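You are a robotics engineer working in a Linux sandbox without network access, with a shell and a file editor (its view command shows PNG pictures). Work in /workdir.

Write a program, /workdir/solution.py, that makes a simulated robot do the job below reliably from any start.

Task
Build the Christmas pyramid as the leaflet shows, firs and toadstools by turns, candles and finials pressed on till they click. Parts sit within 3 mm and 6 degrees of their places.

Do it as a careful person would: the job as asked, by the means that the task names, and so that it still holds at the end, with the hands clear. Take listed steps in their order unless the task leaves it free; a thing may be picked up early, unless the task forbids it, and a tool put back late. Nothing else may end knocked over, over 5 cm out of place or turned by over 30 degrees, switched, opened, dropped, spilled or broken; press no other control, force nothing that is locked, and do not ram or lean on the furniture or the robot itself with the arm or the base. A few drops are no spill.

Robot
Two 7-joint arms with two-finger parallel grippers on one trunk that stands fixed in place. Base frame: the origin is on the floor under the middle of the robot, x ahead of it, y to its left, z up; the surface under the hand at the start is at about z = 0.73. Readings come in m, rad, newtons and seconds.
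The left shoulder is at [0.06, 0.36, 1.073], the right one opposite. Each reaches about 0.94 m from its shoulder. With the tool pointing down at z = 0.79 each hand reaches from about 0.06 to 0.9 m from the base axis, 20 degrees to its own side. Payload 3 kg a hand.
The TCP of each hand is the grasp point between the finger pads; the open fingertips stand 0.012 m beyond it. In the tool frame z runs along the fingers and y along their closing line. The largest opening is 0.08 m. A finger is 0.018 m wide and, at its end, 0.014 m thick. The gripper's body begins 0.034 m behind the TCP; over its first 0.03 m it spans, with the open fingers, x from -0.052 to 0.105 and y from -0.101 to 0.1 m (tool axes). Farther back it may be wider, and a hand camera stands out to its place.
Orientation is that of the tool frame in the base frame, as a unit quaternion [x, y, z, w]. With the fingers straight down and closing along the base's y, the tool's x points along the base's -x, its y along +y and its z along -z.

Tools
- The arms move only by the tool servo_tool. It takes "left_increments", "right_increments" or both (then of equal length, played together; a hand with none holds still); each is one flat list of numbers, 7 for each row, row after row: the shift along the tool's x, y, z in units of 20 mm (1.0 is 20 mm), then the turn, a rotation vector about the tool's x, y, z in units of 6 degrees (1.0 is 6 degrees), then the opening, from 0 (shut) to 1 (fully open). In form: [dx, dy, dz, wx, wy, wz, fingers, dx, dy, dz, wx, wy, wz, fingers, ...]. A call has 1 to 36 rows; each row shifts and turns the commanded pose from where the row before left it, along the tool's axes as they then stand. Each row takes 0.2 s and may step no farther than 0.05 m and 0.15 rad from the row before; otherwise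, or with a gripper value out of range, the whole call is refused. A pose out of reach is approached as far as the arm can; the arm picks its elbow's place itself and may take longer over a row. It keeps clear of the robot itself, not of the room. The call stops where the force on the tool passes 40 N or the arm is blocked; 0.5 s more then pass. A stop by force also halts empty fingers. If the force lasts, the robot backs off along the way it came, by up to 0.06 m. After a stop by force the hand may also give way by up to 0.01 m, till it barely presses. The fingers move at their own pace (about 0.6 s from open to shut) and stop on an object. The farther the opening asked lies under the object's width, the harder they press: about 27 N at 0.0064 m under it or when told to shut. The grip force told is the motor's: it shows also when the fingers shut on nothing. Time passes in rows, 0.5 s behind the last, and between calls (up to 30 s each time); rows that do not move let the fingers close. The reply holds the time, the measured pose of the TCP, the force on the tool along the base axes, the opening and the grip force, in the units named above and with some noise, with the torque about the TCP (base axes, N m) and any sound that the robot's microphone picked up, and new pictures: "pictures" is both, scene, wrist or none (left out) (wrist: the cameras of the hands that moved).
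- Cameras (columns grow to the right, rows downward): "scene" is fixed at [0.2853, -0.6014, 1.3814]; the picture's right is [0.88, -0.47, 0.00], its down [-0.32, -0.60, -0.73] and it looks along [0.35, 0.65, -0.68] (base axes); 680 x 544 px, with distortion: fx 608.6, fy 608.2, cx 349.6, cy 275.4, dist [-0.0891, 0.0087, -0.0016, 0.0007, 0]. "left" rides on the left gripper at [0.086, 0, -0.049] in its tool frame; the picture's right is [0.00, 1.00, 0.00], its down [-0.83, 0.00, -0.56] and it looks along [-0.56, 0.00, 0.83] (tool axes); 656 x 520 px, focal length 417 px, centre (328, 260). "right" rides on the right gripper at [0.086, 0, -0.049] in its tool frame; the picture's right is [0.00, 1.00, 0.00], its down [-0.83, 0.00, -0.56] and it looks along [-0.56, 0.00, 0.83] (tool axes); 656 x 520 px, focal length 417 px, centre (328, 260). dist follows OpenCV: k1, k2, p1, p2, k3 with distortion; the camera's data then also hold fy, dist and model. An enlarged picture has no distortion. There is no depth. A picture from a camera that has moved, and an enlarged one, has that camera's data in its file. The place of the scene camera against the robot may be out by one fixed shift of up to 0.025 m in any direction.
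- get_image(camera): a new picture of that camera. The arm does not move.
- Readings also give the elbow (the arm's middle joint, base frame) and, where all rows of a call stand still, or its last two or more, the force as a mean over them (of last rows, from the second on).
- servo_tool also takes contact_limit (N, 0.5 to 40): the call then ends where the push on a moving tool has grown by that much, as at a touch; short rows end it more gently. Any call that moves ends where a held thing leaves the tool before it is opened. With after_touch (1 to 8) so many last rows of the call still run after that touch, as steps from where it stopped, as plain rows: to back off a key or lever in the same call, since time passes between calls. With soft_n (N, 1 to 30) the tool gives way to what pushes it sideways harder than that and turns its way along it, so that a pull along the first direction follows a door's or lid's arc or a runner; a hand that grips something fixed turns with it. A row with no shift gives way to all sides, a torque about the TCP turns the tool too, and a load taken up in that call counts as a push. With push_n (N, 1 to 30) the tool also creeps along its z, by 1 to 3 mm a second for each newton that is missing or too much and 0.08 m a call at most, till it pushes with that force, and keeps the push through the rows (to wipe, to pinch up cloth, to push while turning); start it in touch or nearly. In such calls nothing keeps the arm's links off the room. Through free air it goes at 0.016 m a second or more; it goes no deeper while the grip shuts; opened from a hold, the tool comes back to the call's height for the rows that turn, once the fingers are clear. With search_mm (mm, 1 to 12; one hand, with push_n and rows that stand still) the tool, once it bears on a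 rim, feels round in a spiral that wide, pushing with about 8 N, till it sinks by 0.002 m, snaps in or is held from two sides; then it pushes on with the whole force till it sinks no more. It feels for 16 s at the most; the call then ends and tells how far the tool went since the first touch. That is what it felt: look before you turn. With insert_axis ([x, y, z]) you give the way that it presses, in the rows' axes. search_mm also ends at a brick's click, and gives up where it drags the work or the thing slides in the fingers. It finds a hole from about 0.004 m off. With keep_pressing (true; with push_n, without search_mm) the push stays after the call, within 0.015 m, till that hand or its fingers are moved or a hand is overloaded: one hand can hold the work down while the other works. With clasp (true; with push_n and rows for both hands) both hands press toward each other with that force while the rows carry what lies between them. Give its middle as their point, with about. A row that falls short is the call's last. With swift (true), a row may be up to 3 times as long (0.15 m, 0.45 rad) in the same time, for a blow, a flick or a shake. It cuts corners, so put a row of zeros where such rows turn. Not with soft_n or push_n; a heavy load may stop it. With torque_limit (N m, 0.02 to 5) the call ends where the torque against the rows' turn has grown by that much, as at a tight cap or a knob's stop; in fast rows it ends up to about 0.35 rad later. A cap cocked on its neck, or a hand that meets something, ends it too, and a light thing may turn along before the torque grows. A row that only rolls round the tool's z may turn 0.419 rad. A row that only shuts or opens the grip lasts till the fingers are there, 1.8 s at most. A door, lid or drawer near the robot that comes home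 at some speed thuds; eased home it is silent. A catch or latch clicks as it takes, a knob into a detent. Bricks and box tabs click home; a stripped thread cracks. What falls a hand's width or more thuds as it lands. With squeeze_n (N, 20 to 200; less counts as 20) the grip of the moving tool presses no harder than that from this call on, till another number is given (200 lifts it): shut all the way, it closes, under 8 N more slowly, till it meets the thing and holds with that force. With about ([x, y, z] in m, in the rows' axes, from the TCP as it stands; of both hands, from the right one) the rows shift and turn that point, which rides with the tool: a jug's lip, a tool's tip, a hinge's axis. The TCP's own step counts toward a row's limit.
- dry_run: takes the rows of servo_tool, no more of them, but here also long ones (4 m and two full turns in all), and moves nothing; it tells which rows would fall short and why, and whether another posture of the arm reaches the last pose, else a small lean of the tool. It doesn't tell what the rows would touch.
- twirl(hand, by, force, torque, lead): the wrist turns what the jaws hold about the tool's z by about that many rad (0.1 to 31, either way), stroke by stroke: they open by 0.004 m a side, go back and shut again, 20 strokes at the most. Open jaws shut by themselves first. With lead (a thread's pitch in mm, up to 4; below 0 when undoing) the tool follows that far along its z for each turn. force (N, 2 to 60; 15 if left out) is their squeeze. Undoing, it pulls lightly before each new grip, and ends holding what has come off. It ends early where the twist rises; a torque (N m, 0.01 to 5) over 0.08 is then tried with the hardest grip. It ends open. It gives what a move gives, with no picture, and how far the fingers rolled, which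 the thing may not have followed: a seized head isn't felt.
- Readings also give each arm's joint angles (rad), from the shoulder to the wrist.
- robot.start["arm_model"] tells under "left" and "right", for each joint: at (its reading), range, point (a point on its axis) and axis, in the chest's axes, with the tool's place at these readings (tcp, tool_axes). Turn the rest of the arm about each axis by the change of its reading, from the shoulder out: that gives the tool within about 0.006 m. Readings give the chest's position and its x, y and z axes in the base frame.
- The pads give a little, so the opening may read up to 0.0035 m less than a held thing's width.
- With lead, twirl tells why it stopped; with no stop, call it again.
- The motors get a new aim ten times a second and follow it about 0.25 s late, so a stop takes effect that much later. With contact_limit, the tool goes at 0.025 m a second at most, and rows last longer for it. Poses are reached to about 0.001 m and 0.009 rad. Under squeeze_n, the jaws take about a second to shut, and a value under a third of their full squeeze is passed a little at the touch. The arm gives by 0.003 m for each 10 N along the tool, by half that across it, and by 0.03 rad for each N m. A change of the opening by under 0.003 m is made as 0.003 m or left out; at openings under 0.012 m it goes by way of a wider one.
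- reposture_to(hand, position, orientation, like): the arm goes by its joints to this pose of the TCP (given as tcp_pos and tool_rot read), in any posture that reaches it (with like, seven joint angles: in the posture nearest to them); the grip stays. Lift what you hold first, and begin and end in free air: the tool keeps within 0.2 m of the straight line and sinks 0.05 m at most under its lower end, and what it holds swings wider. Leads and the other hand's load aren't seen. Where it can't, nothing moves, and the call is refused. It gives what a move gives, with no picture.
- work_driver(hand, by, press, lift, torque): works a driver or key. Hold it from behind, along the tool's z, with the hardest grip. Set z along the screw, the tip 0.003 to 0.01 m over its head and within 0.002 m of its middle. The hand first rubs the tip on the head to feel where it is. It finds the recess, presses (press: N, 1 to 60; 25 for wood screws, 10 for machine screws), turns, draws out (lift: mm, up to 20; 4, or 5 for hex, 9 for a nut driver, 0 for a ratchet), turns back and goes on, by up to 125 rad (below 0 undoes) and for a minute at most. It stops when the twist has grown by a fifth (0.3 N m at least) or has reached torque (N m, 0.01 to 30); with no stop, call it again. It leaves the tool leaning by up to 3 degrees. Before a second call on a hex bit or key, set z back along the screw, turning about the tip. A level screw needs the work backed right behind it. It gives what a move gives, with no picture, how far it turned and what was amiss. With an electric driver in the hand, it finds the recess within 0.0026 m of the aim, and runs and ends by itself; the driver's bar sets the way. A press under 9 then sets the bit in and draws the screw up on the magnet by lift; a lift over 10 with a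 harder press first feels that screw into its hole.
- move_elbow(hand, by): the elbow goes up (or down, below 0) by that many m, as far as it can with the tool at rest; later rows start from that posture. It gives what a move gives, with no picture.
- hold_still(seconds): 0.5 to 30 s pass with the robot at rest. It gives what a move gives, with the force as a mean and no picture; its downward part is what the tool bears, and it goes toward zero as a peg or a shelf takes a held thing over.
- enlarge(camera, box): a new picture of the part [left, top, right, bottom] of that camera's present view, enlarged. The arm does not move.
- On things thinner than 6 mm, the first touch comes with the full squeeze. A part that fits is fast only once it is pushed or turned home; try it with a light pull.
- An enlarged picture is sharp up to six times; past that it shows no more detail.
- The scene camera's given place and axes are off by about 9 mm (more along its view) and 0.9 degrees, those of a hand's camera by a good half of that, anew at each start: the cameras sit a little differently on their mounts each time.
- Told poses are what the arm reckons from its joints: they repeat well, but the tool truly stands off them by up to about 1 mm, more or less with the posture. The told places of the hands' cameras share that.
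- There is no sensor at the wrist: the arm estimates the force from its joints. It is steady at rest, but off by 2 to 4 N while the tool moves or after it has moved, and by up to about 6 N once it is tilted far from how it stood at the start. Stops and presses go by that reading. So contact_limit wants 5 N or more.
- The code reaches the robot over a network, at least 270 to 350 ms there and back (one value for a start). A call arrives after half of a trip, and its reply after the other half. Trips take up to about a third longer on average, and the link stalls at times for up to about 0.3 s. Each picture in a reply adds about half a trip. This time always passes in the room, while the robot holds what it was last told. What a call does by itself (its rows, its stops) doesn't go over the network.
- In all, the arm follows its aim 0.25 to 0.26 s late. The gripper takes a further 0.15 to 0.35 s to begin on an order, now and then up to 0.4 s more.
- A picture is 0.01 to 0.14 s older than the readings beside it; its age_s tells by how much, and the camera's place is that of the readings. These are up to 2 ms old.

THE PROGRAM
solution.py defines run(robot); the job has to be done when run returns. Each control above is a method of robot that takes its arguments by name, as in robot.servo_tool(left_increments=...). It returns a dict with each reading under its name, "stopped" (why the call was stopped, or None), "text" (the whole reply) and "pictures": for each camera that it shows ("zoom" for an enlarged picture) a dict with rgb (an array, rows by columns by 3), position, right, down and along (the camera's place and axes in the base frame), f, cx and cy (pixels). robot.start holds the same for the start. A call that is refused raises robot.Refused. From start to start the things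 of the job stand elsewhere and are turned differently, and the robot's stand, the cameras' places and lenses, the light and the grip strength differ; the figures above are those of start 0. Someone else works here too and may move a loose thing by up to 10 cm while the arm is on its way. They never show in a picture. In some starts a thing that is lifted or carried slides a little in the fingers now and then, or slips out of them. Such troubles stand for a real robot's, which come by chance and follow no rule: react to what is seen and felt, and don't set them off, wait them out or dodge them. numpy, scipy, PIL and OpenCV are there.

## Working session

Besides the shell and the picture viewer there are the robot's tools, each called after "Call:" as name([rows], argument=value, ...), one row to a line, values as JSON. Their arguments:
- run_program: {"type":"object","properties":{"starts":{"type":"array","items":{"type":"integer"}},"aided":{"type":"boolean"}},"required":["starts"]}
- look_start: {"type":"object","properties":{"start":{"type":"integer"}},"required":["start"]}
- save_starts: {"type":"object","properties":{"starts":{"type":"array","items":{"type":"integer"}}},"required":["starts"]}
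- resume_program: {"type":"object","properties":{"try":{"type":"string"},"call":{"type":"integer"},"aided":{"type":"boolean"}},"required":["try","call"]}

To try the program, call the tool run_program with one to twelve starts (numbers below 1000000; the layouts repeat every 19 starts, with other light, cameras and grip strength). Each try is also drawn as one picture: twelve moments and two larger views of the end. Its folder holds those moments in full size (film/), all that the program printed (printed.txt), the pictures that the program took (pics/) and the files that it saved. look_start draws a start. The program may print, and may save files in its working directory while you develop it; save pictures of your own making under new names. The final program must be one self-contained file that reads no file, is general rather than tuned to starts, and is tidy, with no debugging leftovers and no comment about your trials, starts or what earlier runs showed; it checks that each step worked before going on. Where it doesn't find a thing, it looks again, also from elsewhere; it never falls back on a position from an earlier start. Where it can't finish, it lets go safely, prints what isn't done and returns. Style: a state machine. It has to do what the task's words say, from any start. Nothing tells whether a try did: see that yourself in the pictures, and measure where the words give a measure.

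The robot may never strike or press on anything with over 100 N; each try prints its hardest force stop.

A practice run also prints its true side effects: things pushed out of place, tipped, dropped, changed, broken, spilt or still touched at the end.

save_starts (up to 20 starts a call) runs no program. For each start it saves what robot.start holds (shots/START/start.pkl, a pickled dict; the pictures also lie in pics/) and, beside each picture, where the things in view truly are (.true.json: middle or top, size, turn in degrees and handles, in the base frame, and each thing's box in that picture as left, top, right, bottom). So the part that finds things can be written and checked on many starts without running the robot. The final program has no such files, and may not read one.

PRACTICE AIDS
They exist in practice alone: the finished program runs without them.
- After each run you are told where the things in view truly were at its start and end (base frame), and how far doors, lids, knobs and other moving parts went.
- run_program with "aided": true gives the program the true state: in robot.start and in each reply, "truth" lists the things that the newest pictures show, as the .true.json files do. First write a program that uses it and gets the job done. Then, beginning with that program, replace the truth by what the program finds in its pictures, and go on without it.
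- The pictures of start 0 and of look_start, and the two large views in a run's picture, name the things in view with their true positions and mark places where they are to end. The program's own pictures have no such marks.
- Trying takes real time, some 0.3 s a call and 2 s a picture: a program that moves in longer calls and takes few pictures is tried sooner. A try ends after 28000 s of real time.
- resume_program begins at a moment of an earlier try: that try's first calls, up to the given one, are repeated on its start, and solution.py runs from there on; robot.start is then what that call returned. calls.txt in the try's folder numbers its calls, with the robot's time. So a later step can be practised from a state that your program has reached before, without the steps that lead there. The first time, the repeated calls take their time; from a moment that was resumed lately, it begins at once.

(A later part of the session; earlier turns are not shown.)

Call:
run_program(starts=[314,315,316,317,319,321], aided=true)

```text
start 314: the program ran to its end; ended at 673 s after 273 calls; force stops 0; side effects: none; picture: runs/030_start314/film.png
truly, at the start (base frame, m): pyramid foot middle [0.767, 0.141, 0.752], turned -91.0 degrees; pyramid turntable middle [0.868, 0.396, 0.829], turned 50.0 degrees; little fir middle [0.671, 0.486, 0.768], turned -126.0 degrees; toadstool middle [0.71, 0.377, 0.761], turned 125.0 degrees; little fir middle [0.72, 0.435, 0.768], turned -90.0 degrees; toadstool middle [0.832, 0.273, 0.743], turned 177.0 degrees; cross beam middle [0.653, 0.363, 0.754], turned -96.0 degrees; turned pillar middle [0.71, -0.007, 0.814], turned -90.0 degrees; turned pillar middle [0.645, -0.006, 0.814], turned -90.0 degrees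; vane wheel middle [0.802, -0.117, 0.774], turned -90.0 degrees; red finial middle [0.63, -0.057, 0.749], turned -149.0 degrees; red finial middle [0.622, -0.201, 0.749], turned -75.0 degrees; pyramid candle middle [0.691, -0.061, 0.775], turned -90.0 degrees; pyramid candle middle [0.69, -0.105, 0.775], turned -90.0 degrees; pyramid candle middle [0.69, -0.149, 0.775], turned -90.0 degrees; pyramid candle middle [0.69, -0.193, 0.775], turned -90.0 degrees
truly, at the end (base frame, m): pyramid foot middle [0.67, 0.153, 0.752], turned 1.0 degrees; pyramid turntable middle [0.672, 0.155, 0.843], turned 52.0 degrees; little fir middle [0.667, 0.189, 0.81], turned -123.0 degrees; toadstool middle [0.645, 0.158, 0.796], turned -52.0 degrees; little fir middle [0.675, 0.119, 0.811], turned 121.0 degrees; toadstool middle [0.705, 0.158, 0.803], turned 111.0 degrees; cross beam middle [0.653, 0.363, 0.754], turned -96.0 degrees; turned pillar middle [0.71, -0.007, 0.814], turned -90.0 degrees; turned pillar middle [0.645, -0.006, 0.814], turned -90.0 degrees; vane wheel middle [0.802, -0.117, 0.774], turned -90.0 degrees; red finial middle [0.63, -0.057, 0.749], turned -132.0 degrees; red finial middle [0.676, -0.305, 0.741], turned -70.0 degrees; pyramid candle middle [0.691, -0.061, 0.775], turned -90.0 degrees; pyramid candle middle [0.69, -0.105, 0.775], turned -90.0 degrees; pyramid candle middle [0.69, -0.149, 0.775], turned -90.0 degrees; pyramid candle middle [0.69, -0.193, 0.775], turned -90.0 degrees
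approach: the finial lies 1 mm and 11 degrees off
aim: the pyramid does not show as expected
choose: no way is free to move the toadstool
choose: no way is free to move the toadstool
choose: no way is free to move the toadstool
choose: no way is free to move the toadstool
choose: no way is free to move the toadstool
choose: no way is free to move the toadstool
choose: no way is free to move the toadstool
choose: no way is free to move the toadstool
choose: no way is free to move the toadstool
choose: no way is free to move the toadstool
choose: no way is free to move the toadstool
choose: no way is free to move the toadstool
choose: no way is free to move the toadstool
choose: no way is free to move the toadstool
choose: no way is free to move the toadstool
choose: no way is free to move the toadstool
choose: no way is free to move the toadstool
Not done: 1 toadstool, 2 pillar, 4 candle, 1 beam, 2 finial, 1 vane wheel
sim 673 real 869 cpu 206 calls 273 views 119

start 315: the program ran to its end; ended at 652 s after 256 calls; force stops 0; side effects: none; picture: runs/030_start315/film.png
truly, at the start (base frame, m): pyramid foot middle [0.787, 0.154, 0.752], turned -93.0 degrees; pyramid turntable middle [0.843, 0.362, 0.829], turned -28.0 degrees; little fir middle [0.762, 0.527, 0.768], turned -46.0 degrees; toadstool middle [0.713, 0.389, 0.761], turned -90.0 degrees; little fir middle [0.696, 0.487, 0.768], turned -72.0 degrees; toadstool middle [0.64, 0.276, 0.743], turned -8.0 degrees; cross beam middle [0.648, 0.414, 0.754], turned -90.0 degrees; turned pillar middle [0.744, -0.011, 0.814], turned -90.0 degrees; turned pillar middle [0.679, -0.01, 0.814], turned -90.0 degrees; vane wheel middle [0.837, -0.121, 0.774], turned -90.0 degrees; red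 finial middle [0.679, -0.1, 0.749], turned 126.0 degrees; red finial middle [0.626, -0.241, 0.739], turned -173.0 degrees; pyramid candle middle [0.725, -0.066, 0.775], turned -90.0 degrees; pyramid candle middle [0.725, -0.11, 0.775], turned -90.0 degrees; pyramid candle middle [0.725, -0.154, 0.775], turned -90.0 degrees; pyramid candle middle [0.725, -0.198, 0.775], turned -90.0 degrees
truly, at the end (base frame, m): pyramid foot middle [0.691, 0.13, 0.752], turned -9.0 degrees; pyramid turntable middle [0.692, 0.129, 0.843], turned -13.0 degrees; little fir middle [0.673, 0.159, 0.81], turned -33.0 degrees; toadstool middle [0.662, 0.111, 0.804], turned 74.0 degrees; little fir middle [0.71, 0.1, 0.81], turned -43.0 degrees; toadstool middle [0.721, 0.148, 0.803], turned 27.0 degrees; cross beam middle [0.692, 0.13, 0.884], turned -9.0 degrees; turned pillar middle [0.763, 0.119, 0.829], turned -120.0 degrees; turned pillar middle [0.62, 0.141, 0.829], turned -75.0 degrees; vane wheel middle [0.693, 0.128, 0.941], turned -46.0 degrees; red finial middle [0.763, 0.119, 0.902], turned 66.0 degrees; red finial middle [0.621, 0.141, 0.902], turned 174.0 degrees; pyramid candle middle [0.646, 0.191, 0.791], turned -73.0 degrees; pyramid candle middle [0.753, 0.175, 0.791], turned -134.0 degrees; pyramid candle middle [0.737, 0.068, 0.791], turned -17.0 degrees; pyramid candle middle [0.63, 0.085, 0.791], turned -61.0 degrees
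The pyramid is built.
sim 652 real 890 cpu 162 calls 256 views 91

start 316: the program ran to its end; ended at 697 s after 263 calls; force stops 0; side effects: none; picture: runs/030_start316/film.png
truly, at the start (base frame, m): pyramid foot middle [0.723, 0.121, 0.752], turned -87.0 degrees; pyramid turntable middle [0.82, 0.405, 0.829], turned 95.0 degrees; little fir middle [0.746, 0.499, 0.758], turned 177.0 degrees; toadstool middle [0.72, 0.293, 0.761], turned -176.0 degrees; little fir middle [0.67, 0.385, 0.768], turned -90.0 degrees; toadstool middle [0.789, 0.254, 0.761], turned 157.0 degrees; cross beam middle [0.608, 0.375, 0.754], turned 93.0 degrees; turned pillar middle [0.656, -0.058, 0.814], turned -92.0 degrees; turned pillar middle [0.591, -0.056, 0.814], turned -92.0 degrees; vane wheel middle [0.746, -0.171, 0.774], turned -92.0 degrees; red finial middle [0.597, -0.106, 0.749], turned -88.0 degrees; red finial middle [0.578, -0.322, 0.739], turned -40.0 degrees; pyramid candle middle [0.636, -0.113, 0.775], turned -92.0 degrees; pyramid candle middle [0.635, -0.157, 0.775], turned -92.0 degrees; pyramid candle middle [0.634, -0.201, 0.775], turned -92.0 degrees; pyramid candle middle [0.632, -0.245, 0.775], turned -92.0 degrees
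truly, at the end (base frame, m): pyramid foot middle [0.64, 0.091, 0.752], turned -10.0 degrees; pyramid turntable middle [0.64, 0.091, 0.843], turned 109.0 degrees; little fir middle [0.655, 0.122, 0.81], turned 146.0 degrees; toadstool middle [0.671, 0.076, 0.803], turned 79.0 degrees; little fir middle [0.625, 0.06, 0.81], turned -106.0 degrees; toadstool middle [0.609, 0.106, 0.804], turned -113.0 degrees; cross beam middle [0.64, 0.091, 0.884], turned 170.0 degrees; turned pillar middle [0.711, 0.079, 0.829], turned -92.0 degrees; turned pillar middle [0.569, 0.104, 0.829], turned -90.0 degrees; vane wheel middle [0.64, 0.09, 0.94], turned -62.0 degrees; red finial middle [0.569, 0.104, 0.902], turned -138.0 degrees; red finial middle [0.711, 0.079, 0.902], turned -64.0 degrees; pyramid candle middle [0.596, 0.154, 0.791], turned -46.0 degrees; pyramid candle middle [0.703, 0.135, 0.791], turned -120.0 degrees; pyramid candle middle [0.578, 0.047, 0.791], turned -122.0 degrees; pyramid candle middle [0.684, 0.029, 0.791], turned -18.0 degrees
approach: the finial lies 3 mm and 13 degrees off
approach: the finial lies 3 mm and 12 degrees off
The pyramid is built.
sim 697 real 936 cpu 181 calls 263 views 94

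start 317: the program ran to its end; ended at 761 s after 290 calls; force stops 0; side effects: none; picture: runs/030_start317/film.png
truly, at the start (base frame, m): pyramid foot middle [0.737, 0.055, 0.752], turned -91.0 degrees; pyramid turntable middle [0.796, 0.239, 0.829], turned 76.0 degrees; little fir middle [0.658, 0.482, 0.739], turned 141.0 degrees; toadstool middle [0.653, 0.286, 0.761], turned -92.0 degrees; little fir middle [0.646, 0.358, 0.768], turned -148.0 degrees; toadstool middle [0.702, 0.252, 0.761], turned -69.0 degrees; cross beam middle [0.545, 0.201, 0.742], turned -65.0 degrees; turned pillar middle [0.687, -0.117, 0.814], turned -94.0 degrees; turned pillar middle [0.622, -0.112, 0.814], turned -94.0 degrees; vane wheel middle [0.771, -0.234, 0.774], turned -94.0 degrees; red finial middle [0.634, -0.166, 0.749], turned 12.0 degrees; red finial middle [0.608, -0.321, 0.749], turned -29.0 degrees; pyramid candle middle [0.664, -0.17, 0.775], turned -94.0 degrees; pyramid candle middle [0.66, -0.214, 0.775], turned -94.0 degrees; pyramid candle middle [0.657, -0.258, 0.775], turned -94.0 degrees; pyramid candle middle [0.654, -0.302, 0.775], turned -94.0 degrees
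truly, at the end (base frame, m): pyramid foot middle [0.679, 0.032, 0.752], turned -11.0 degrees; pyramid turntable middle [0.679, 0.032, 0.843], turned -137.0 degrees; little fir middle [0.68, 0.066, 0.81], turned 79.0 degrees; toadstool middle [0.714, 0.03, 0.803], turned -166.0 degrees; little fir middle [0.679, -0.003, 0.81], turned 45.0 degrees; toadstool middle [0.645, 0.033, 0.804], turned -69.0 degrees; cross beam middle [0.68, 0.032, 0.884], turned 169.0 degrees; turned pillar middle [0.609, 0.046, 0.829], turned -94.0 degrees; turned pillar middle [0.75, 0.018, 0.829], turned -94.0 degrees; vane wheel middle [0.68, 0.031, 0.94], turned -67.0 degrees; red finial middle [0.75, 0.018, 0.902], turned -94.0 degrees; red finial middle [0.609, 0.046, 0.902], turned 154.0 degrees; pyramid candle middle [0.743, 0.074, 0.791], turned -109.0 degrees; pyramid candle middle [0.637, 0.095, 0.791], turned -64.0 degrees; pyramid candle middle [0.721, -0.032, 0.791], turned -20.0 degrees; pyramid candle middle [0.616, -0.01, 0.791], turned -66.0 degrees
approach: the beam lies 1 mm and 8 degrees off
The pyramid is built.
sim 760 real 1052 cpu 168 calls 290 views 100

start 319: the program ran to its end; ended at 789 s after 299 calls; force stops 0; side effects: none; picture: runs/030_start319/film.png
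truly, at the start (base frame, m): pyramid foot middle [0.753, 0.07, 0.752], turned -6.0 degrees; pyramid turntable middle [0.793, 0.28, 0.829], turned -56.0 degrees; little fir middle [0.653, 0.397, 0.768], turned -129.0 degrees; toadstool middle [0.627, 0.255, 0.761], turned -86.0 degrees; little fir middle [0.661, 0.339, 0.768], turned -91.0 degrees; toadstool middle [0.597, 0.178, 0.743], turned -13.0 degrees; cross beam middle [0.803, 0.388, 0.746], turned 177.0 degrees; turned pillar middle [0.666, -0.107, 0.814], turned -89.0 degrees; turned pillar middle [0.601, -0.109, 0.814], turned -89.0 degrees; vane wheel middle [0.762, -0.215, 0.774], turned -89.0 degrees; red finial middle [0.538, -0.199, 0.739], turned 117.0 degrees; red finial middle [0.581, -0.299, 0.749], turned 123.0 degrees; pyramid candle middle [0.648, -0.163, 0.775], turned -89.0 degrees; pyramid candle middle [0.649, -0.207, 0.775], turned -89.0 degrees; pyramid candle middle [0.651, -0.251, 0.775], turned -89.0 degrees; pyramid candle middle [0.652, -0.295, 0.775], turned -89.0 degrees
truly, at the end (base frame, m): pyramid foot middle [0.64, 0.041, 0.752], turned -10.0 degrees; pyramid turntable middle [0.64, 0.041, 0.843], turned -13.0 degrees; little fir middle [0.621, 0.07, 0.81], turned -69.0 degrees; toadstool middle [0.611, 0.023, 0.803], turned 109.0 degrees; little fir middle [0.659, 0.011, 0.81], turned 127.0 degrees; toadstool middle [0.669, 0.06, 0.804], turned -101.0 degrees; cross beam middle [0.64, 0.041, 0.884], turned 170.0 degrees; turned pillar middle [0.711, 0.028, 0.829], turned -74.0 degrees; turned pillar middle [0.57, 0.054, 0.829], turned -74.0 degrees; vane wheel middle [0.64, 0.041, 0.94], turned -59.0 degrees; red finial middle [0.711, 0.028, 0.902], turned 113.0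 degrees; red finial middle [0.57, 0.054, 0.902], turned 172.0 degrees; pyramid candle middle [0.597, 0.104, 0.791], turned -60.0 degrees; pyramid candle middle [0.703, 0.085, 0.791], turned -149.0 degrees; pyramid candle middle [0.577, -0.002, 0.791], turned -74.0 degrees; pyramid candle middle [0.684, -0.022, 0.791], turned -28.0 degrees
approach: the fir lies 48 mm and 99 degrees off
aim: as the fir sits in the fingers, the hand cannot bring it home
approach: there is no room for the fingers beside the toadstool
The pyramid is built.
sim 789 real 1028 cpu 172 calls 299 views 105

start 321: the program ran to its end; ended at 956 s after 368 calls; force stops 3, the hardest at 56 N; side effects: none; picture: runs/030_start321/film.png
truly, at the start (base frame, m): pyramid foot middle [0.752, -0.004, 0.752], turned -86.0 degrees; pyramid turntable middle [0.775, 0.251, 0.829], turned -25.0 degrees; little fir middle [0.738, 0.424, 0.739], turned 14.0 degrees; toadstool middle [0.655, 0.237, 0.761], turned -90.0 degrees; little fir middle [0.638, 0.298, 0.768], turned 59.0 degrees; toadstool middle [0.732, 0.126, 0.743], turned 3.0 degrees; cross beam middle [0.59, 0.263, 0.754], turned -90.0 degrees; turned pillar middle [0.694, -0.165, 0.814], turned -87.0 degrees; turned pillar middle [0.629, -0.169, 0.814], turned -87.0 degrees; vane wheel middle [0.793, -0.27, 0.774], turned -87.0 degrees; red finial middle [0.63, -0.291, 0.749], turned 108.0 degrees; red finial middle [0.596, -0.428, 0.739], turned -126.0 degrees; pyramid candle middle [0.678, -0.221, 0.775], turned -87.0 degrees; pyramid candle middle [0.681, -0.265, 0.775], turned -87.0 degrees; pyramid candle middle [0.683, -0.309, 0.775], turned -87.0 degrees; pyramid candle middle [0.686, -0.353,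 0.775], turned -87.0 degrees
truly, at the end (base frame, m): pyramid foot middle [0.635, 0.007, 0.752], turned -180.0 degrees; pyramid turntable middle [0.638, 0.005, 0.843], turned 67.0 degrees; little fir middle [0.685, -0.015, 0.789], turned -8.0 degrees; toadstool middle [0.692, -0.122, 0.743], turned 86.0 degrees; little fir middle [0.589, 0.013, 0.793], turned -43.0 degrees; toadstool middle [0.622, 0.027, 0.796], turned -14.0 degrees; cross beam middle [0.59, 0.263, 0.754], turned -90.0 degrees; turned pillar middle [0.707, 0.008, 0.828], turned -67.0 degrees; turned pillar middle [0.563, 0.007, 0.829], turned -81.0 degrees; vane wheel middle [0.793, -0.27, 0.774], turned -87.0 degrees; red finial middle [0.628, -0.292, 0.749], turned -163.0 degrees; red finial middle [0.596, -0.428, 0.739], turned -126.0 degrees; pyramid candle middle [0.581, 0.061, 0.791], turned -50.0 degrees; pyramid candle middle [0.839, -0.066, 0.765], turned -108.0 degrees; pyramid candle middle [0.689, -0.046, 0.791], turned -22.0 degrees; pyramid candle middle [0.581, -0.047, 0.791], turned -56.0 degrees
(right hand): the force on the tool passed its limit at 56 N (the readings are from after the stop); the commanded pose is now the measured one
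choose: no way is free to move the candle
convey: the right arm was stopped: stopped (right hand): the force on the tool passed its limit at 40 N (the readings are from after the stop); the commanded pose is now the measured one
aim: the pyramid does not show as expected
choose: no way is free to move the toadstool
aim: the right arm was stopped: stopped in row 11 (right hand): the force on the tool changed by as much as was asked; the commanded pose now lies on the row's line, as far along as the tool got
aim: the right arm was stopped: stopped in row 11 (right hand): the force on the tool changed by as much as was asked; the commanded pose now lies on the row's line, as far along as the tool got
aim: the right arm was stopped: stopped in row 11 (right hand): the force on the tool changed by as much as was asked; the commanded pose now lies on the row's line, as far along as the tool got
choose: no way is free to move the fir
aim: the right arm was stopped: stopped in row 11 (right hand): the force on the tool changed by as much as was asked; the commanded pose now lies on the row's line, as far along as the tool got
aim: the right arm was stopped: stopped in row 11 (right hand): the force on the tool changed by as much as was asked; the commanded pose now lies on the row's line, as far along as the tool got
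choose: no way is free to move the fir
aim: the right arm was stopped: stopped in row 12 (right hand): the force on the tool changed by as much as was asked; the commanded pose now lies on the row's line, as far along as the tool got
aim: the right arm was stopped: stopped in row 11 (right hand): the force on the tool changed by as much as was asked; the commanded pose now lies on the row's line, as far along as the tool got
choose: no way is free to move the fir
aim: the right arm was stopped: stopped in row 12 (right hand): the force on the tool changed by as much as was asked; the commanded pose now lies on the row's line, as far along as the tool got
aim: the right arm was stopped: stopped in row 13 (right hand): the force on the tool changed by as much as was asked; the commanded pose now lies on the row's line, as far along as the tool got
choose: no way is free to move the fir
Not done: 2 fir, 2 toadstool, 2 pillar, 1 candle, 1 beam, 2 finial, 1 vane wheel
sim 956 real 1323 cpu 288 calls 368 views 147
```

```bash
cd /workdir && cat dev/lg.sh && grep -n "pyramid does not show" -B60 -A45 runs/030_start314/log.txt | cut -c1-200 | head -150
```

```text
#!/bin/sh
grep -v "swing\|^CONVEY\|^LIFT\|^RECOVER\|^GRIP\|^LOWER\|^RELEASE\|^CHOOSE\|^INSERT\|lim None\|^    height" runs/$1/log.txt | cut -c1-190
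284-   toadstool err [ 1.8 -1.  -2.5] tilt 82/82 z0 -9
285-LOWER t=304 call 108 view 48
286-   #109 servo l rows 11 lim 8 -> z 20.8 F [0.3, -0.7, 0.1] open 38.5  
287-GRIP t=308 call 109 view 48
288-   #110 servo l rows 1 lim None -> z 20.8 F [0.4, -0.7, 0.0] open 25.7  
289-LIFT t=309 call 110 view 48
290-   #111 servo l rows 6 lim None -> z 71.2 F [-0.5, -2.5, -3.5] open 25.7  
291-CONVEY t=311 call 111 view 48
292-   #112 swing l [779.9 319.5 812.3] qerr 0.00 open 25.7 
293-AIM t=316 call 112 view 48
294-   #113 servo l rows 1 lim None -> z 82.3 F [0.2, -2.2, -0.4] open 25.7  
295-    refit v49 q 0.95 [ 0.8  0.1 -0.9] [-0.   0.6  0.2] err [ 1.7  0.1 -1. ] tilt 81/81 z0 52
296-INSERT t=317 call 113 view 49
297-    height 50.1
298-   #114 servo l rows 18 lim 8 -> z 31.2 F [-1.7, -0.8, -1.3] open 25.7  
299-RELEASE t=322 call 114 view 49
300-   #115 servo l rows 1 lim None -> z 31.4 F [-1.7, -0.9, -1.3] open 34.8  
301-   #116 servo l rows 7 lim None -> z 82.6 F [-1.1, -2.4, -2.8] open 34.8  
302-CHECK t=326 call 116 view 50
303-    refit v50 q 0.96 [-1.  -0.5  0.5] [0.1 0.3 0.2] err [ 1.4  0.5 -0.7] tilt 82/82 z0 1
304-   toadstool err [ 1.4  0.5 -0.7] tilt 82/82 z0 1
305-CHOOSE t=326 call 116 view 50
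306-  plan turntable left cost 1.5 twist 90 spot tilts 2/2 low at [  0.   0. 157.] open 18
307-APPROACH t=326 call 116 view 50
308-   #117 servo l rows 1 lim None -> z 82.6 F [-0.6, -1.7, -3.4] open 17.7  
309-   #118 swing l [733.6 231.4 929.8] qerr 0.01 open 17.7 
310-   #119 swing l [688.6 144.4 966.1] qerr 0.02 open 17.7 
311-   #120 servo l rows 1 lim None -> z 236.4 F [0.7, -1.1, -1.0] open 17.7  
312-    sight v51 True q 0.84 [-0.1 -0.1 -0.3] err [ 1.8 -0.1 -1.6] tilt 0/0 z0 0 tt lean [-3.3  5.4] yaw -40
313-   turntable err [ 1.2 -0.4 -1.6] tilt 2/2 z0 22
314-LOWER t=333 call 120 view 51
315-   #121 servo l rows 13 lim 8 -> z 180.4 F [-2.1, -1.0, -0.7] open 17.7  
316-GRIP t=337 call 121 view 51
317-   #122 servo l rows 1 lim None -> z 180.6 F [-1.9, -0.6, -0.7] open 6.0  
318-TWIST t=338 call 122 view 51
319-   #123 servo l rows 18 lim None -> z 180.8 F [2.2, 3.8, -1.5] open 6.0  
320-   #124 servo l rows 1 lim None -> z 180.8 F [1.0, -0.3, -1.6] open 18.0  
321-   #125 servo l rows 8 lim None -> z 237.6 F [-1.2, -1.8, -1.1] open 18.0  
322-    sight v52 True q 0.80 [-1.9 -0.6 -0.1] err [ 0.9 -0.7 -1.6] tilt 0/0 z0 0 tt lean [-6.  -0.8] yaw 50
323-CHOOSE t=347 call 125 view 52
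324-  plan toadstool left cost 1.4 twist 0 slot tilts 37/45 low at [-7.6  0.  29.1] open 39
325-APPROACH t=347 call 125 view 52
326-   #126 swing l [732.5 229.4 929.8] qerr 0.04 open 18.0 
327-   #127 swing l [779.2 321.4 811.4] qerr 0.00 open 18.0 
328-   #128 servo l rows 1 lim None -> z 80.8 F [-0.6, -3.5, -2.6] open 39.0  
329-    confirm toadstool v[53] score 0.91 moved [-0.2 -2.6  1.1] 
330-   toadstool err [ 1.2 -1.9 -0.8] tilt 75/82 z0 1
331-LOWER t=352 call 128 view 53
332-   #129 servo l rows 12 lim 8 -> z 31.3 F [0.1, -3.7, 0.0] open 39.0  
333-GRIP t=356 call 129 view 53
334-   #130 servo l rows 1 lim None -> z 31.4 F [-0.2, -3.6, 0.1] open 25.5  
335-LIFT t=358 call 130 view 53
336-   #131 servo l rows 6 lim None -> z 81.1 F [-1.3, -0.8, -2.4] open 25.5  
337-CONVEY t=360 call 131 view 53
338-   #132 swing l [728.  148.4 860.8] qerr 0.04 open 25.5 
339-AIM t=366 call 132 view 53
340-   #133 servo l rows 1 lim None -> z 130.9 F [0.0, -0.2, -1.6] open 25.5  
341-    refit v54 q 0.69 [0.3 0.2 0.2] [-0.   0.7 -0.1] err [ 1.9 -1.6 -1.6] tilt 1/7 z0 99
342-    refit v54 q 0.94 [-1.7 -0.1 -0.3] [ 0.6  6.  -0.2] err [ 1.7 -1.5 -0.9] tilt 7/7 z0 99
343-    sight v54 False q 0.32 [0. 0. 0.] err [ 18.9 -12.7  -1.6] tilt 0/0 z0 0 tt lean [-6.  -0.8] yaw 50
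344:  TROUBLE the pyramid does not show as expected
345-RECOVER t=367 call 133 view 54
346-   #134 servo l rows 2 lim None -> z 132.2 F [0.1, 0.2, -2.8] open 25.5  
347-   #135 servo l rows 1 lim None -> z 132.3 F [0.3, 0.1, -2.9] open 25.5  
348-    refit v55 q 0.94 [0. 0. 0.] [-0. -0.  0.] err [ 1.6 -1.3 -1.6] tilt 7/7 z0 100
349-CHOOSE t=372 call 135 view 55
350-REVIEW t=372 call 135 view 55
351-   #136 swing l [ 709.3  158.  1040.5] qerr 0.01 open 25.5 
352-   #137 swing l [653.4 182.4 978.9] qerr 0.05 open 25.5 
353-   #139 swing l [634.  140.1 978.9] qerr 0.01 open 25.5 
354-   #141 swing l [647.2 104.5 978. ] qerr 0.00 open 25.5 
355-    confirm foot v[56, 57, 58] score 0.09 moved [-0.1 -0.8 -9.6] 
356-    confirm turntable v[56, 57, 58] score 0.77 moved [-0.3  0.2 -1.3] 
357-    confirm fir v[56, 57, 58] score 0.61 moved [ 4.9  1.7 -3.4] 
358-    confirm toadstool v[56, 57, 58] score 0.15 moved [-3.3  1.9  5.1] 
359-    confirm fir v[56, 57, 58] score 0.28 moved [-3.3  0.9  6.5] 
360-    confirm beam v[56, 57, 58] score 0.93 moved [ 0.7  0.6 -1.6] 
361-    confirm pillar v[56, 57, 58] score 0.91 moved [ 0.7 -1.2 -0.7] potted
362-    confirm pillar v[56, 57, 58] score 0.87 moved [ 0.6  0.  -2.1] potted
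363-    confirm candle v[56, 57, 58] score 0.92 moved [ 1.4 -0.1 -2. ] potted
364-    confirm finial v[56, 57, 58] score 0.86 moved [ 1.3 -3.2 -5.9] 
365-    forgot ['toadstool'] missing []
366-     toadstool 0.86 [627.4 144.8 793.3] axis [7.9 6.1 0.1] err [ 0.3 -0.  -1.5] tilt 89/91 z0 49
367-   cpu 10.4
368-CHOOSE t=382 call 142 view 58
369-  plan toadstool left cost 0.3 twist 0 slot tilts 10/52 low at [-8.5  0.8 28.5] open 26
370-CONVEY t=382 call 142 view 58
371-   #143 swing l [ 709.2  169.3 1011.1] qerr 0.07 open 25.5 
372-   #144 swing l [708.9 169.4 861. ] qerr 0.01 open 25.5 
373-AIM t=401 call 144 view 58
374-   #145 servo l rows 1 lim None -> z 131.1 F [1.7, 1.5, -1.7] open 25.5  
375-    refit v59 q 0.94 [ 0.1 -0.1 -0.1] [-0.1  0.1  0.1] err [ 2.  -1.1 -0.7] tilt 0/0 z0 102
376-    sight v59 True q 0.86 [ 0.9 -1.4 -0.8] err [ 1.3 -1.3 -0.8] tilt 0/0 z0 0 tt lean [-3.   2.1] yaw 52
377-    lag [ 0.3 -0.1 -0.4] off [ 0.4  5.6 49.1]
378-   #146 servo l rows 9 lim 8 -> z 92.3 F [0.9, -2.4, -2.6] open 25.5  
379-    refit v60 q 0.94 [ 0.  0. -0.] [ 0. -0. -0.] err [ 1.4 -1.  -0.9] tilt 0/0 z0 63
380-    sight v60 True q 0.84 [-0.   0.1  0.1] err [ 1.4 -1.3 -0.7] tilt 0/0 z0 0 tt lean [-2.4  2.7] yaw 52
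381-    lag [ 0.5  0.4 -0.3] off [-0.3 -0.5 10. ]
382-INSERT t=405 call 146 view 60
383-    height 9.9
384-   #147 servo l rows 7 lim 8 -> z 81.1 F [1.3, -0.5, -1.2] open 25.5  
385-    height -1.3
386-    height -1.3
387-    height -1.3
388-RELEASE t=408 call 147 view 60
389-   #148 servo l rows 1 lim None -> z 81.1 F [0.4, -0.5, -2.5] open 33.5  
```

View /workdir/runs/030_start314/film.png

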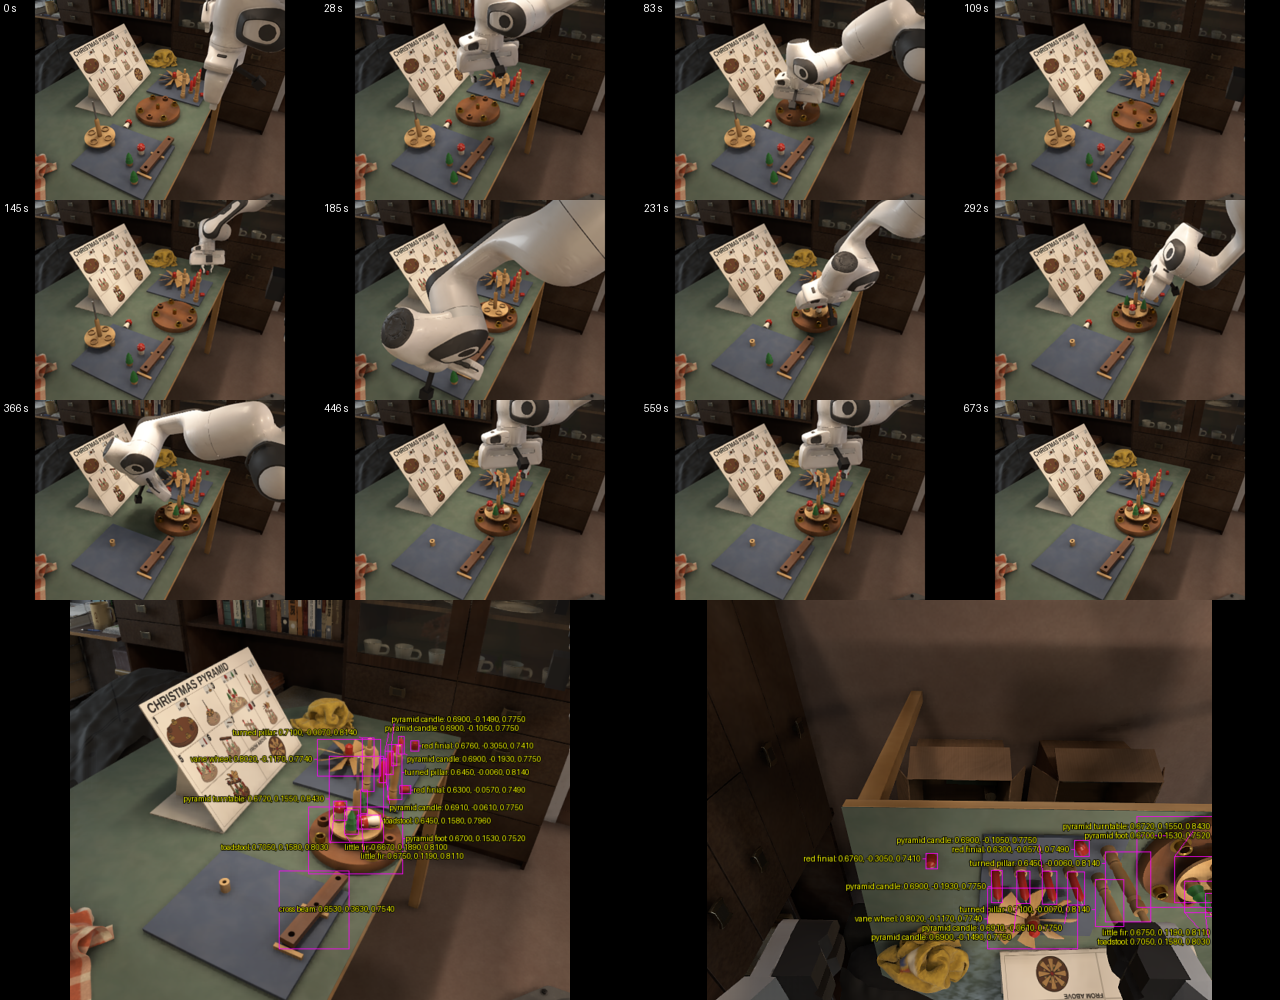

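```bash
cd /workdir && cat runs/030_start321/printed.txt | cut -c1-150 | head -14; grep -n "56 N" -B42 -A22 runs/030_start321/log.txt | cut -c1-200 | head -75; cat src/e_arm.py
```

```text
lift: the turntable has left the fingers
aim: as the candle sits in the fingers, the hand cannot bring it home
convey: the right arm was stopped: stopped (right hand): the force on the tool passed its limit at 47 N (the readings are from after the stop); the co
convey: the right arm was stopped: stopped (right hand): the force on the tool passed its limit at 56 N (the readings are from after the stop); the co
choose: no way is free to move the candle
convey: the right arm was stopped: stopped (right hand): the force on the tool passed its limit at 40 N (the readings are from after the stop); the co
aim: the pyramid does not show as expected
choose: no way is free to move the toadstool
aim: the right arm was stopped: stopped in row 11 (right hand): the force on the tool changed by as much as was asked; the commanded pose now lies on 
aim: the right arm was stopped: stopped in row 11 (right hand): the force on the tool changed by as much as was asked; the commanded pose now lies on 
aim: the right arm was stopped: stopped in row 11 (right hand): the force on the tool changed by as much as was asked; the commanded pose now lies on 
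choose: no way is free to move the fir
aim: the right arm was stopped: stopped in row 11 (right hand): the force on the tool changed by as much as was asked; the commanded pose now lies on 
aim: the right arm was stopped: stopped in row 11 (right hand): the force on the tool changed by as much as was asked; the commanded pose now lies on 
594-CHOOSE t=558 call 219 view 86
595-  plan candle right cost 0.9 twist 0 slot tilts 15/15 low at [-0.8  0.  55.9] open 26
596-APPROACH t=558 call 219 view 86
597-   #220 swing r [591.4  41.  893.6] qerr 0.00 open 22.1 
598-   #221 swing r [ 613.9  -35.3 1002.6] qerr 0.02 open 22.1 
599-   #222 swing r [ 680.5 -264.8  848.5] qerr 0.03 open 22.1 
600-   #223 servo r rows 1 lim None -> z 118.7 F [-1.7, -0.4, 1.2] open 26.2  
601-    confirm candle v[87] score 0.94 moved [-0.2 -0.6  1.9] potted
602-   candle err [0.2 0.2 1.9] tilt 0/0 z0 10
603-LOWER t=567 call 223 view 87
604-   #224 servo r rows 12 lim 8 -> z 69.0 F [-1.5, -1.2, 1.2] open 26.2  
605-GRIP t=571 call 224 view 87
606-   #225 servo r rows 1 lim None -> z 68.1 F [-1.7, -1.0, 1.0] open 13.0  
607-LIFT t=572 call 225 view 87
608-   #226 servo r rows 8 lim None -> z 121.5 F [-1.1, 0.0, 0.5] open 13.0  
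609-CONVEY t=575 call 226 view 87
610-   #227 swing r [ 664.6  -46.2 1080.9] qerr 0.01 open 13.0 
611-   #228 swing r [698.9  27.7 864.4] qerr 0.04 open 13.0 
612-AIM t=581 call 228 view 87
613-   #229 servo r rows 1 lim None -> z 133.9 F [-0.1, 2.1, -1.0] open 13.0  
614-    refit v88 q 0.95 [-1.7 -0.2  1.9] [-0.2  1.   0.1] err [-0.5 -0.1  0.5] tilt 1/0 z0 76
615-    sight v88 True q 0.88 [ 0.1 -1.   1.8] err [0.4 0.3 0.4] tilt 0/0 z0 0 tt lean [-0.  -2.6] yaw 144
616-    lag [ 0.2 -0.2 -0.1] off [-0.6  0.6 50. ]
617-  TROUBLE as the candle sits in the fingers, the hand cannot bring it home
618-RECOVER t=582 call 229 view 88
619-   #230 servo r rows 2 lim None -> z 133.9 F [-0.1, 2.1, -1.0] open 13.0  
620-   #231 servo r rows 1 lim None -> z 133.9 F [0.0, 2.1, -1.0] open 13.0  
621-    refit v89 q 0.94 [-0.7  0.   0.1] [ 0.1  0.8 -0. ] err [-0.7 -0.4  0.6] tilt 2/0 z0 76
622-CHOOSE t=585 call 231 view 89
623-  plan candle right cost 1.4 twist 0 slot tilts 15/17 low at [-3.6  0.1 57. ] open 13
624-CONVEY t=585 call 231 view 89
625-   #232 swing r [685.   18.3 928.7] qerr 0.01 open 13.0 
626-   #233 swing r [697.9  28.3 906.7] qerr 0.01 open 13.0 
627-   #234 swing r [698.7  29.8 897.4] qerr 0.11 open 13.0 stopped (right hand): the force on the tool passed its limit at 47 N (the readings are from after the stop); the commanded pose is now the m
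628-  TROUBLE the right arm was stopped: stopped (right hand): the force on the tool passed its limit at 47 N (the readings are from after the stop); the commanded pose is now the measured one
629-RECOVER t=597 call 234 view 89
630-   #235 servo r rows 1 lim None -> z 168.1 F [-0.2, 0.9, 0.1] open 13.0  ['heard: thud', 'stops so far: 1, the hardest at 47 N']
631-    refit v90 q 0.93 [-0.3  0.1  0.6] [ 0.3 -0.2 -0.1] err [ 0.8 -1.4  0.2] tilt 4/3 z0 110
632-CHOOSE t=598 call 235 view 90
633-  plan candle right cost 1.0 twist 0 slot tilts 15/16 low at [-4.  -0.  57.5] open 13
634-CONVEY t=598 call 235 view 90
635-   #236 swing r [697.4  29.  905.1] qerr 0.02 open 13.0 
636:   #237 swing r [697.9  29.9 896.2] qerr 0.05 open 13.0 stopped (right hand): the force on the tool passed its limit at 56 N (the readings are from after the stop); the commanded pose is now the m
637:  TROUBLE the right arm was stopped: stopped (right hand): the force on the tool passed its limit at 56 N (the readings are from after the stop); the commanded pose is now the measured one
638-RECOVER t=601 call 237 view 90
639:   #238 servo r rows 1 lim None -> z 166.1 F [0.0, 2.2, 1.4] open 13.0  ['stops so far: 2, the hardest at 56 N']
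640-    refit v91 q 0.96 [-0.3 -0.1  0.2] [-0.1  0.2  0. ] err [ 1.2 -1.7  0.5] tilt 0/2 z0 108
641-CHOOSE t=602 call 238 view 91
642-  TROUBLE no way is free to move the candle
643-RECOVER t=602 call 238 view 91
644-    refit v91 q 0.96 [-0.2 -0.   0.1] [-0.   0.2  0. ] err [ 1.2 -1.8  0.5] tilt 0/2 z0 108
645-CHOOSE t=602 call 238 view 91
646-REVIEW t=602 call 238 view 91
647-   #239 swing r [676.1   0.3 995.2] qerr 0.00 open 13.0 
648-   #240 swing r [ 653.3  -28.9 1015.2] qerr 0.02 open 13.0 
649-   #242 swing r [ 646.7   12.7 1027.7] qerr 0.00 open 13.0 
650-   #243 swing r [644.1  25.9 978.3] qerr 0.00 open 13.0 
651-   #245 swing r [657.2  62.  978.8] qerr 0.01 open 13.0 
652-    confirm foot v[92, 93, 94] score 0.09 moved [ 0.9  0.  -3.3] 
653-    confirm turntable v[92, 93, 94] score 0.26 moved [ 2.1 -0.  -3.3] 
654-    confirm fir v[92, 93, 94] score 0.02 moved [-2.3  0.6 -3.3] 
655-    confirm toadstool v[92, 93, 94] score 0.01 moved [-2.6 -0.6  4.4] 
656-    confirm fir v[92, 93, 94] score 0.22 moved [-3.9  1.3  4.9] 
657-    confirm toadstool v[92, 93, 94] score 0.11 moved [1.6 1.3 2.7] 
658-    confirm pillar v[92, 93, 94] score 0.10 moved [1.3 0.  2. ] 
659-    confirm pillar v[92, 93, 94] score 0.01 moved [ 4.8  2.6 -5.3] 
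660-    confirm beam v[92, 93, 94] score 0.98 moved [ 0.1  0.2 -0.2] 
661-    confirm finial v[92, 93, 94] score 0.78 moved [-4.6 -5.1 -1.4] 
662-    forgot ['pillar', 'toadstool', 'toadstool', 'fir'] missing ['fir']
663-     pillar 0.88 [563.5   8.6 755.8] axis [ 0. -0. 10.] err [1.7 0.6 1.3] tilt 0/0 z0 25
664-     toadstool 0.89 [ 670.9 -121.   740.4] axis [9.8 0.2 1.9] err [0.1 1.4 1.4] tilt 79/81 z0 -8
665-     toadstool 0.91 [625.4  51.2 796.5] axis [-2.3 -9.7  0.2] err [1.4 1.3 1.9] tilt 89/89 z0 46
666-   cpu 10.8
667-CHOOSE t=615 call 246 view 94
668-  plan candle right cost 0.4 twist 0 slot tilts 10/17 low at [-4.6  0.  57.6] open 13


# ------------------------------------------------------------------ the arms' geometry

class Chain:
    """The joints of one arm."""

    EASY = np.array([0.0, 0.3, 0.0, 1.9, 0.0, 1.2, -0.8])

    def __init__(self, start, hand):
        model = start["arm_model"][hand]
        chest = pose(start["chest position"], Rotation.from_matrix(np.array(start["chest axes"]).T).as_matrix())
        self.zero = np.array(model["at"])
        self.low, self.high = (np.array(model["range"]) + (0.14, -0.14)).T
        self.low[3] = 0.72
        self.points = apply(chest, model["point"])
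        self.axes = unit(model["axis"]) @ chest[:3, :3].T
        self.cross = np.array([np.cross(np.eye(3), axis) for axis in self.axes])
        self.tool = chest @ pose(model["tcp"], Rotation.from_matrix(np.array(model["tool_axes"]).T).as_matrix())
        self.samples = np.random.default_rng(0).uniform((-1.2, -0.6, -0.7, 0.9, -1.9, -0.4, -3.5),
                                                        (1.2, 1.3, 0.7, 2.7, 1.9, 2.4, 1.9), (12000, 7))
        tools = self.forward(self.samples)[0]
        self.samples = self.samples[(np.abs(tools[:, 2, 3] - 0.92) < 0.25) & (tools[:, 0, 3] > 0.25)]
        self.features = self.describe(self.forward(self.samples)[0])

    @staticmethod
    def describe(tools):
        return np.hstack([tools[:, :3, 3] * 4, tools[:, :3, 0], tools[:, :3, 2]]).astype(np.float32)

    def forward(self, joints):
        """For rows of joint angles: the tool's poses, and a point and the direction of each joint's axis."""
        joints = np.atleast_2d(joints)
        moved = np.tile(np.eye(4), (len(joints), 1, 1))
        points, axes = np.empty((2, len(joints), 7, 3))
        for i, cross in enumerate(self.cross):
            rot = moved[:, :3, :3]
            points[:, i], axes[:, i] = rot @ self.points[i] + moved[:, :3, 3], rot @ self.axes[i]
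            angle = (joints[:, i] - self.zero[i])[:, None, None]
            moved[:, :3, :3] = rot @ (np.eye(3) + np.sin(angle) * cross + (1 - np.cos(angle)) * (cross @ cross))
            moved[:, :3, 3] = points[:, i] - moved[:, :3, :3] @ self.points[i]
        return moved @ self.tool, points, axes

    def solve(self, targets, seeds=None):
        """Joint angles for the tool's poses, and which were reached. From seeds, the joints move least."""
        targets = np.reshape(targets, (-1, 4, 4))
        if seeds is None:
            nearness = self.describe(targets) @ self.features.T - np.sum(self.features ** 2, 1) / 2
            joints, easing = self.samples[np.argmax(nearness, 1)], np.r_[np.full(14, 0.3), np.zeros(8)]
        else:
            joints, easing = np.array(np.broadcast_to(seeds, (len(targets), 7))), np.zeros(12)
        for ease in easing:
            tools, points, axes = self.forward(joints)
            error = np.hstack([targets[:, :3, 3] - tools[:, :3, 3],
                               np.cross(tools[:, :3, :3], targets[:, :3, :3], axis=1).sum(2) * 0.15])
            across = np.concatenate([np.cross(axes, tools[:, None, :3, 3] - points), axes * 0.3], 2)
            free = np.where((joints <= self.low) | (joints >= self.high), 0.05, 1.0)[:, :, None]
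            jacobian = np.swapaxes(across, 1, 2)
            drift = -ease * self.strain(joints)[1][:, :, None]
            step = drift + across * free @ np.linalg.solve(jacobian @ (across * free) + np.eye(6) * 1e-4,
                                                           error[:, :, None] - jacobian @ drift)
            step = step[:, :, 0] / np.maximum(1, np.abs(step).max(1) / 0.4)
            joints = np.clip(joints + step, self.low, self.high)
        return joints, norm(error) < 0.3 * MM

    def strain(self, joints):
        """How awkward postures are, and the slope of that."""
        weights = np.array([0.1, 0, 0.5, 0, 0.1, 0, 0.02])
        under, over = np.maximum(self.low + 0.35 - joints, 0), np.maximum(joints - self.high + 0.35, 0)
        cost = np.sum(weights * (joints - self.EASY) ** 2 / 2 + 4 * (under ** 2 + over ** 2) / 2, -1)
        return cost, weights * (joints - self.EASY) + 4 * (over - under)

    def links(self, joints):
        """Balls round the forearm from the elbow on, round the shell on its side, and round the wrist."""
        tools, points, axes = self.forward(joints)
        elbow, wrist, head = points[:, 3], points[:, 5], tools[:, :3, 3] - tools[:, :3, 2] * 0.205
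        line = [elbow + (wrist - elbow) * share for share in np.linspace(0, 1, 7)]
        inward = axes[:, 4] * np.sign(self.axes[4] @ (self.points[3] - self.points[5]))
        shell = [wrist + inward * back - axes[:, 5] * out for back, out in ((0, 0.078), (0.07, 0.072), (0.14, 0.06))]
        middles = np.stack(line + shell + [(wrist + head) / 2, head], 1)
        radii = np.array([0.08] * 7 + [0.066, 0.06, 0.055, 0.07, 0.07])
        return np.dstack([middles, np.broadcast_to(radii, middles.shape[:2])])


def hand_boxes(opening):
    """The +y half of a hand as rounded boxes in the tool's frame, with room to spare: middles, halves, radii."""
    o = opening / 2 / MM
    rows = np.array([(-7, 7, o + 2, o + 12, -5, 10, 3), (-8, 8, o + 5, o + 18, -14, -5, 3.5),
                     (-9, 9, o + 10, o + 24, -34, -14, 4), (-27, 27, -1, 97, -100, -39, 8),
                     (-40, 40, -1, 92, -160, -105, 10), (-51, 0, -1, 17, -80, -44, 4),
                     (40, 75, -1, 1, -82, -66, 12), (83, 91, -1, 5, -62, -54, 18)]) * MM
    low, high = rows[:, 0:6:2], rows[:, 1:6:2]
    return (low + high) / 2, (high - low) / 2, rows[:, 6]


def hand_gap(tools, opening, balls, first_box=0):
    """For each of the tool's poses, the least gap between the hand and the balls."""
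    gap = np.full(len(tools), 0.1)
    if len(tools) and len(balls):
        low, high = tools[:, :3, 3].min(0) - 0.2, tools[:, :3, 3].max(0) + 0.2
        balls = balls[np.all((balls[:, :3] > low) & (balls[:, :3] < high), 1)].astype(np.float32)
        local = (balls[:, :3] - tools[:, None, :3, 3].astype(np.float32)) @ tools[:, :3, :3].astype(np.float32)
        x, y, z = local[..., 0], np.abs(local[..., 1]), local[..., 2]
        for middle, half, radius in list(zip(*(part.astype(np.float32) for part in hand_boxes(opening))))[first_box:]:
            squares = sum(np.maximum(np.abs(v - m) - h, 0) ** 2 for v, m, h in zip((x, y, z), middle, half))
            gap = np.minimum(gap, np.min(np.sqrt(squares) - balls[:, 3], 1, initial=1) - radius)
    return gap


def hand_corners(opening):
    """Balls at the corners of the hand's boxes and along the fingertips' outer edges, in the tool's frame."""
    middles, halves, radii = hand_boxes(opening)
    signs = np.array(list(itertools.product((-1, 1), repeat=3)))
    half = np.column_stack([(middles[:, None] + halves[:, None] * signs).reshape(-1, 3), np.repeat(radii, 8)])
    half = np.vstack([half, np.array([(x, opening / 2 / MM + 13, 10, 3) for x in (-7, -2.3, 2.3, 7)]) * MM])
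    return np.vstack([half, half * (1, -1, 1, 1)])


def carried(poses, balls):
    """The balls as they stand at each of the poses."""
    middles = balls[:, :3] @ np.swapaxes(poses[..., :3, :3], -1, -2) + poses[..., None, :3, 3]
    return np.concatenate([middles, np.broadcast_to(balls[:, 3:], middles.shape[:-1] + (1,))], -1)


def ball_gap(sets, balls):
    """For each set of balls, its least gap to the other balls."""
    gap = np.full(len(sets), 0.1)
    if sets.size and len(balls):
        reach = sets[..., 3].max() + balls[:, 3].max() + 0.03
        low, high = sets[..., :3].min((0, 1)) - reach, sets[..., :3].max((0, 1)) + reach
        balls = balls[np.all((balls[:, :3] > low) & (balls[:, :3] < high), 1)]
        own, other = sets[..., :3], balls[:, :3]
        squares = np.sum(own ** 2, -1)[..., None] + np.sum(other ** 2, 1) - 2 * own @ other.T
        gap = np.min(np.sqrt(np.maximum(squares, 0)) - balls[:, 3] - sets[..., 3:], (1, 2), initial=0.1)
    return gap


def tool_frame(bearing, tilt, camera_up=False):
    """The fingers lean by tilt from straight down toward the bearing; the camera is behind them, or else ahead."""
    way = heading(bearing)
    z = math.sin(tilt) * way - math.cos(tilt) * UP
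    x = (math.cos(tilt) * way + math.sin(tilt) * UP) * (1 if camera_up else -1)
    return np.column_stack([x, np.cross(z, x), z])
```

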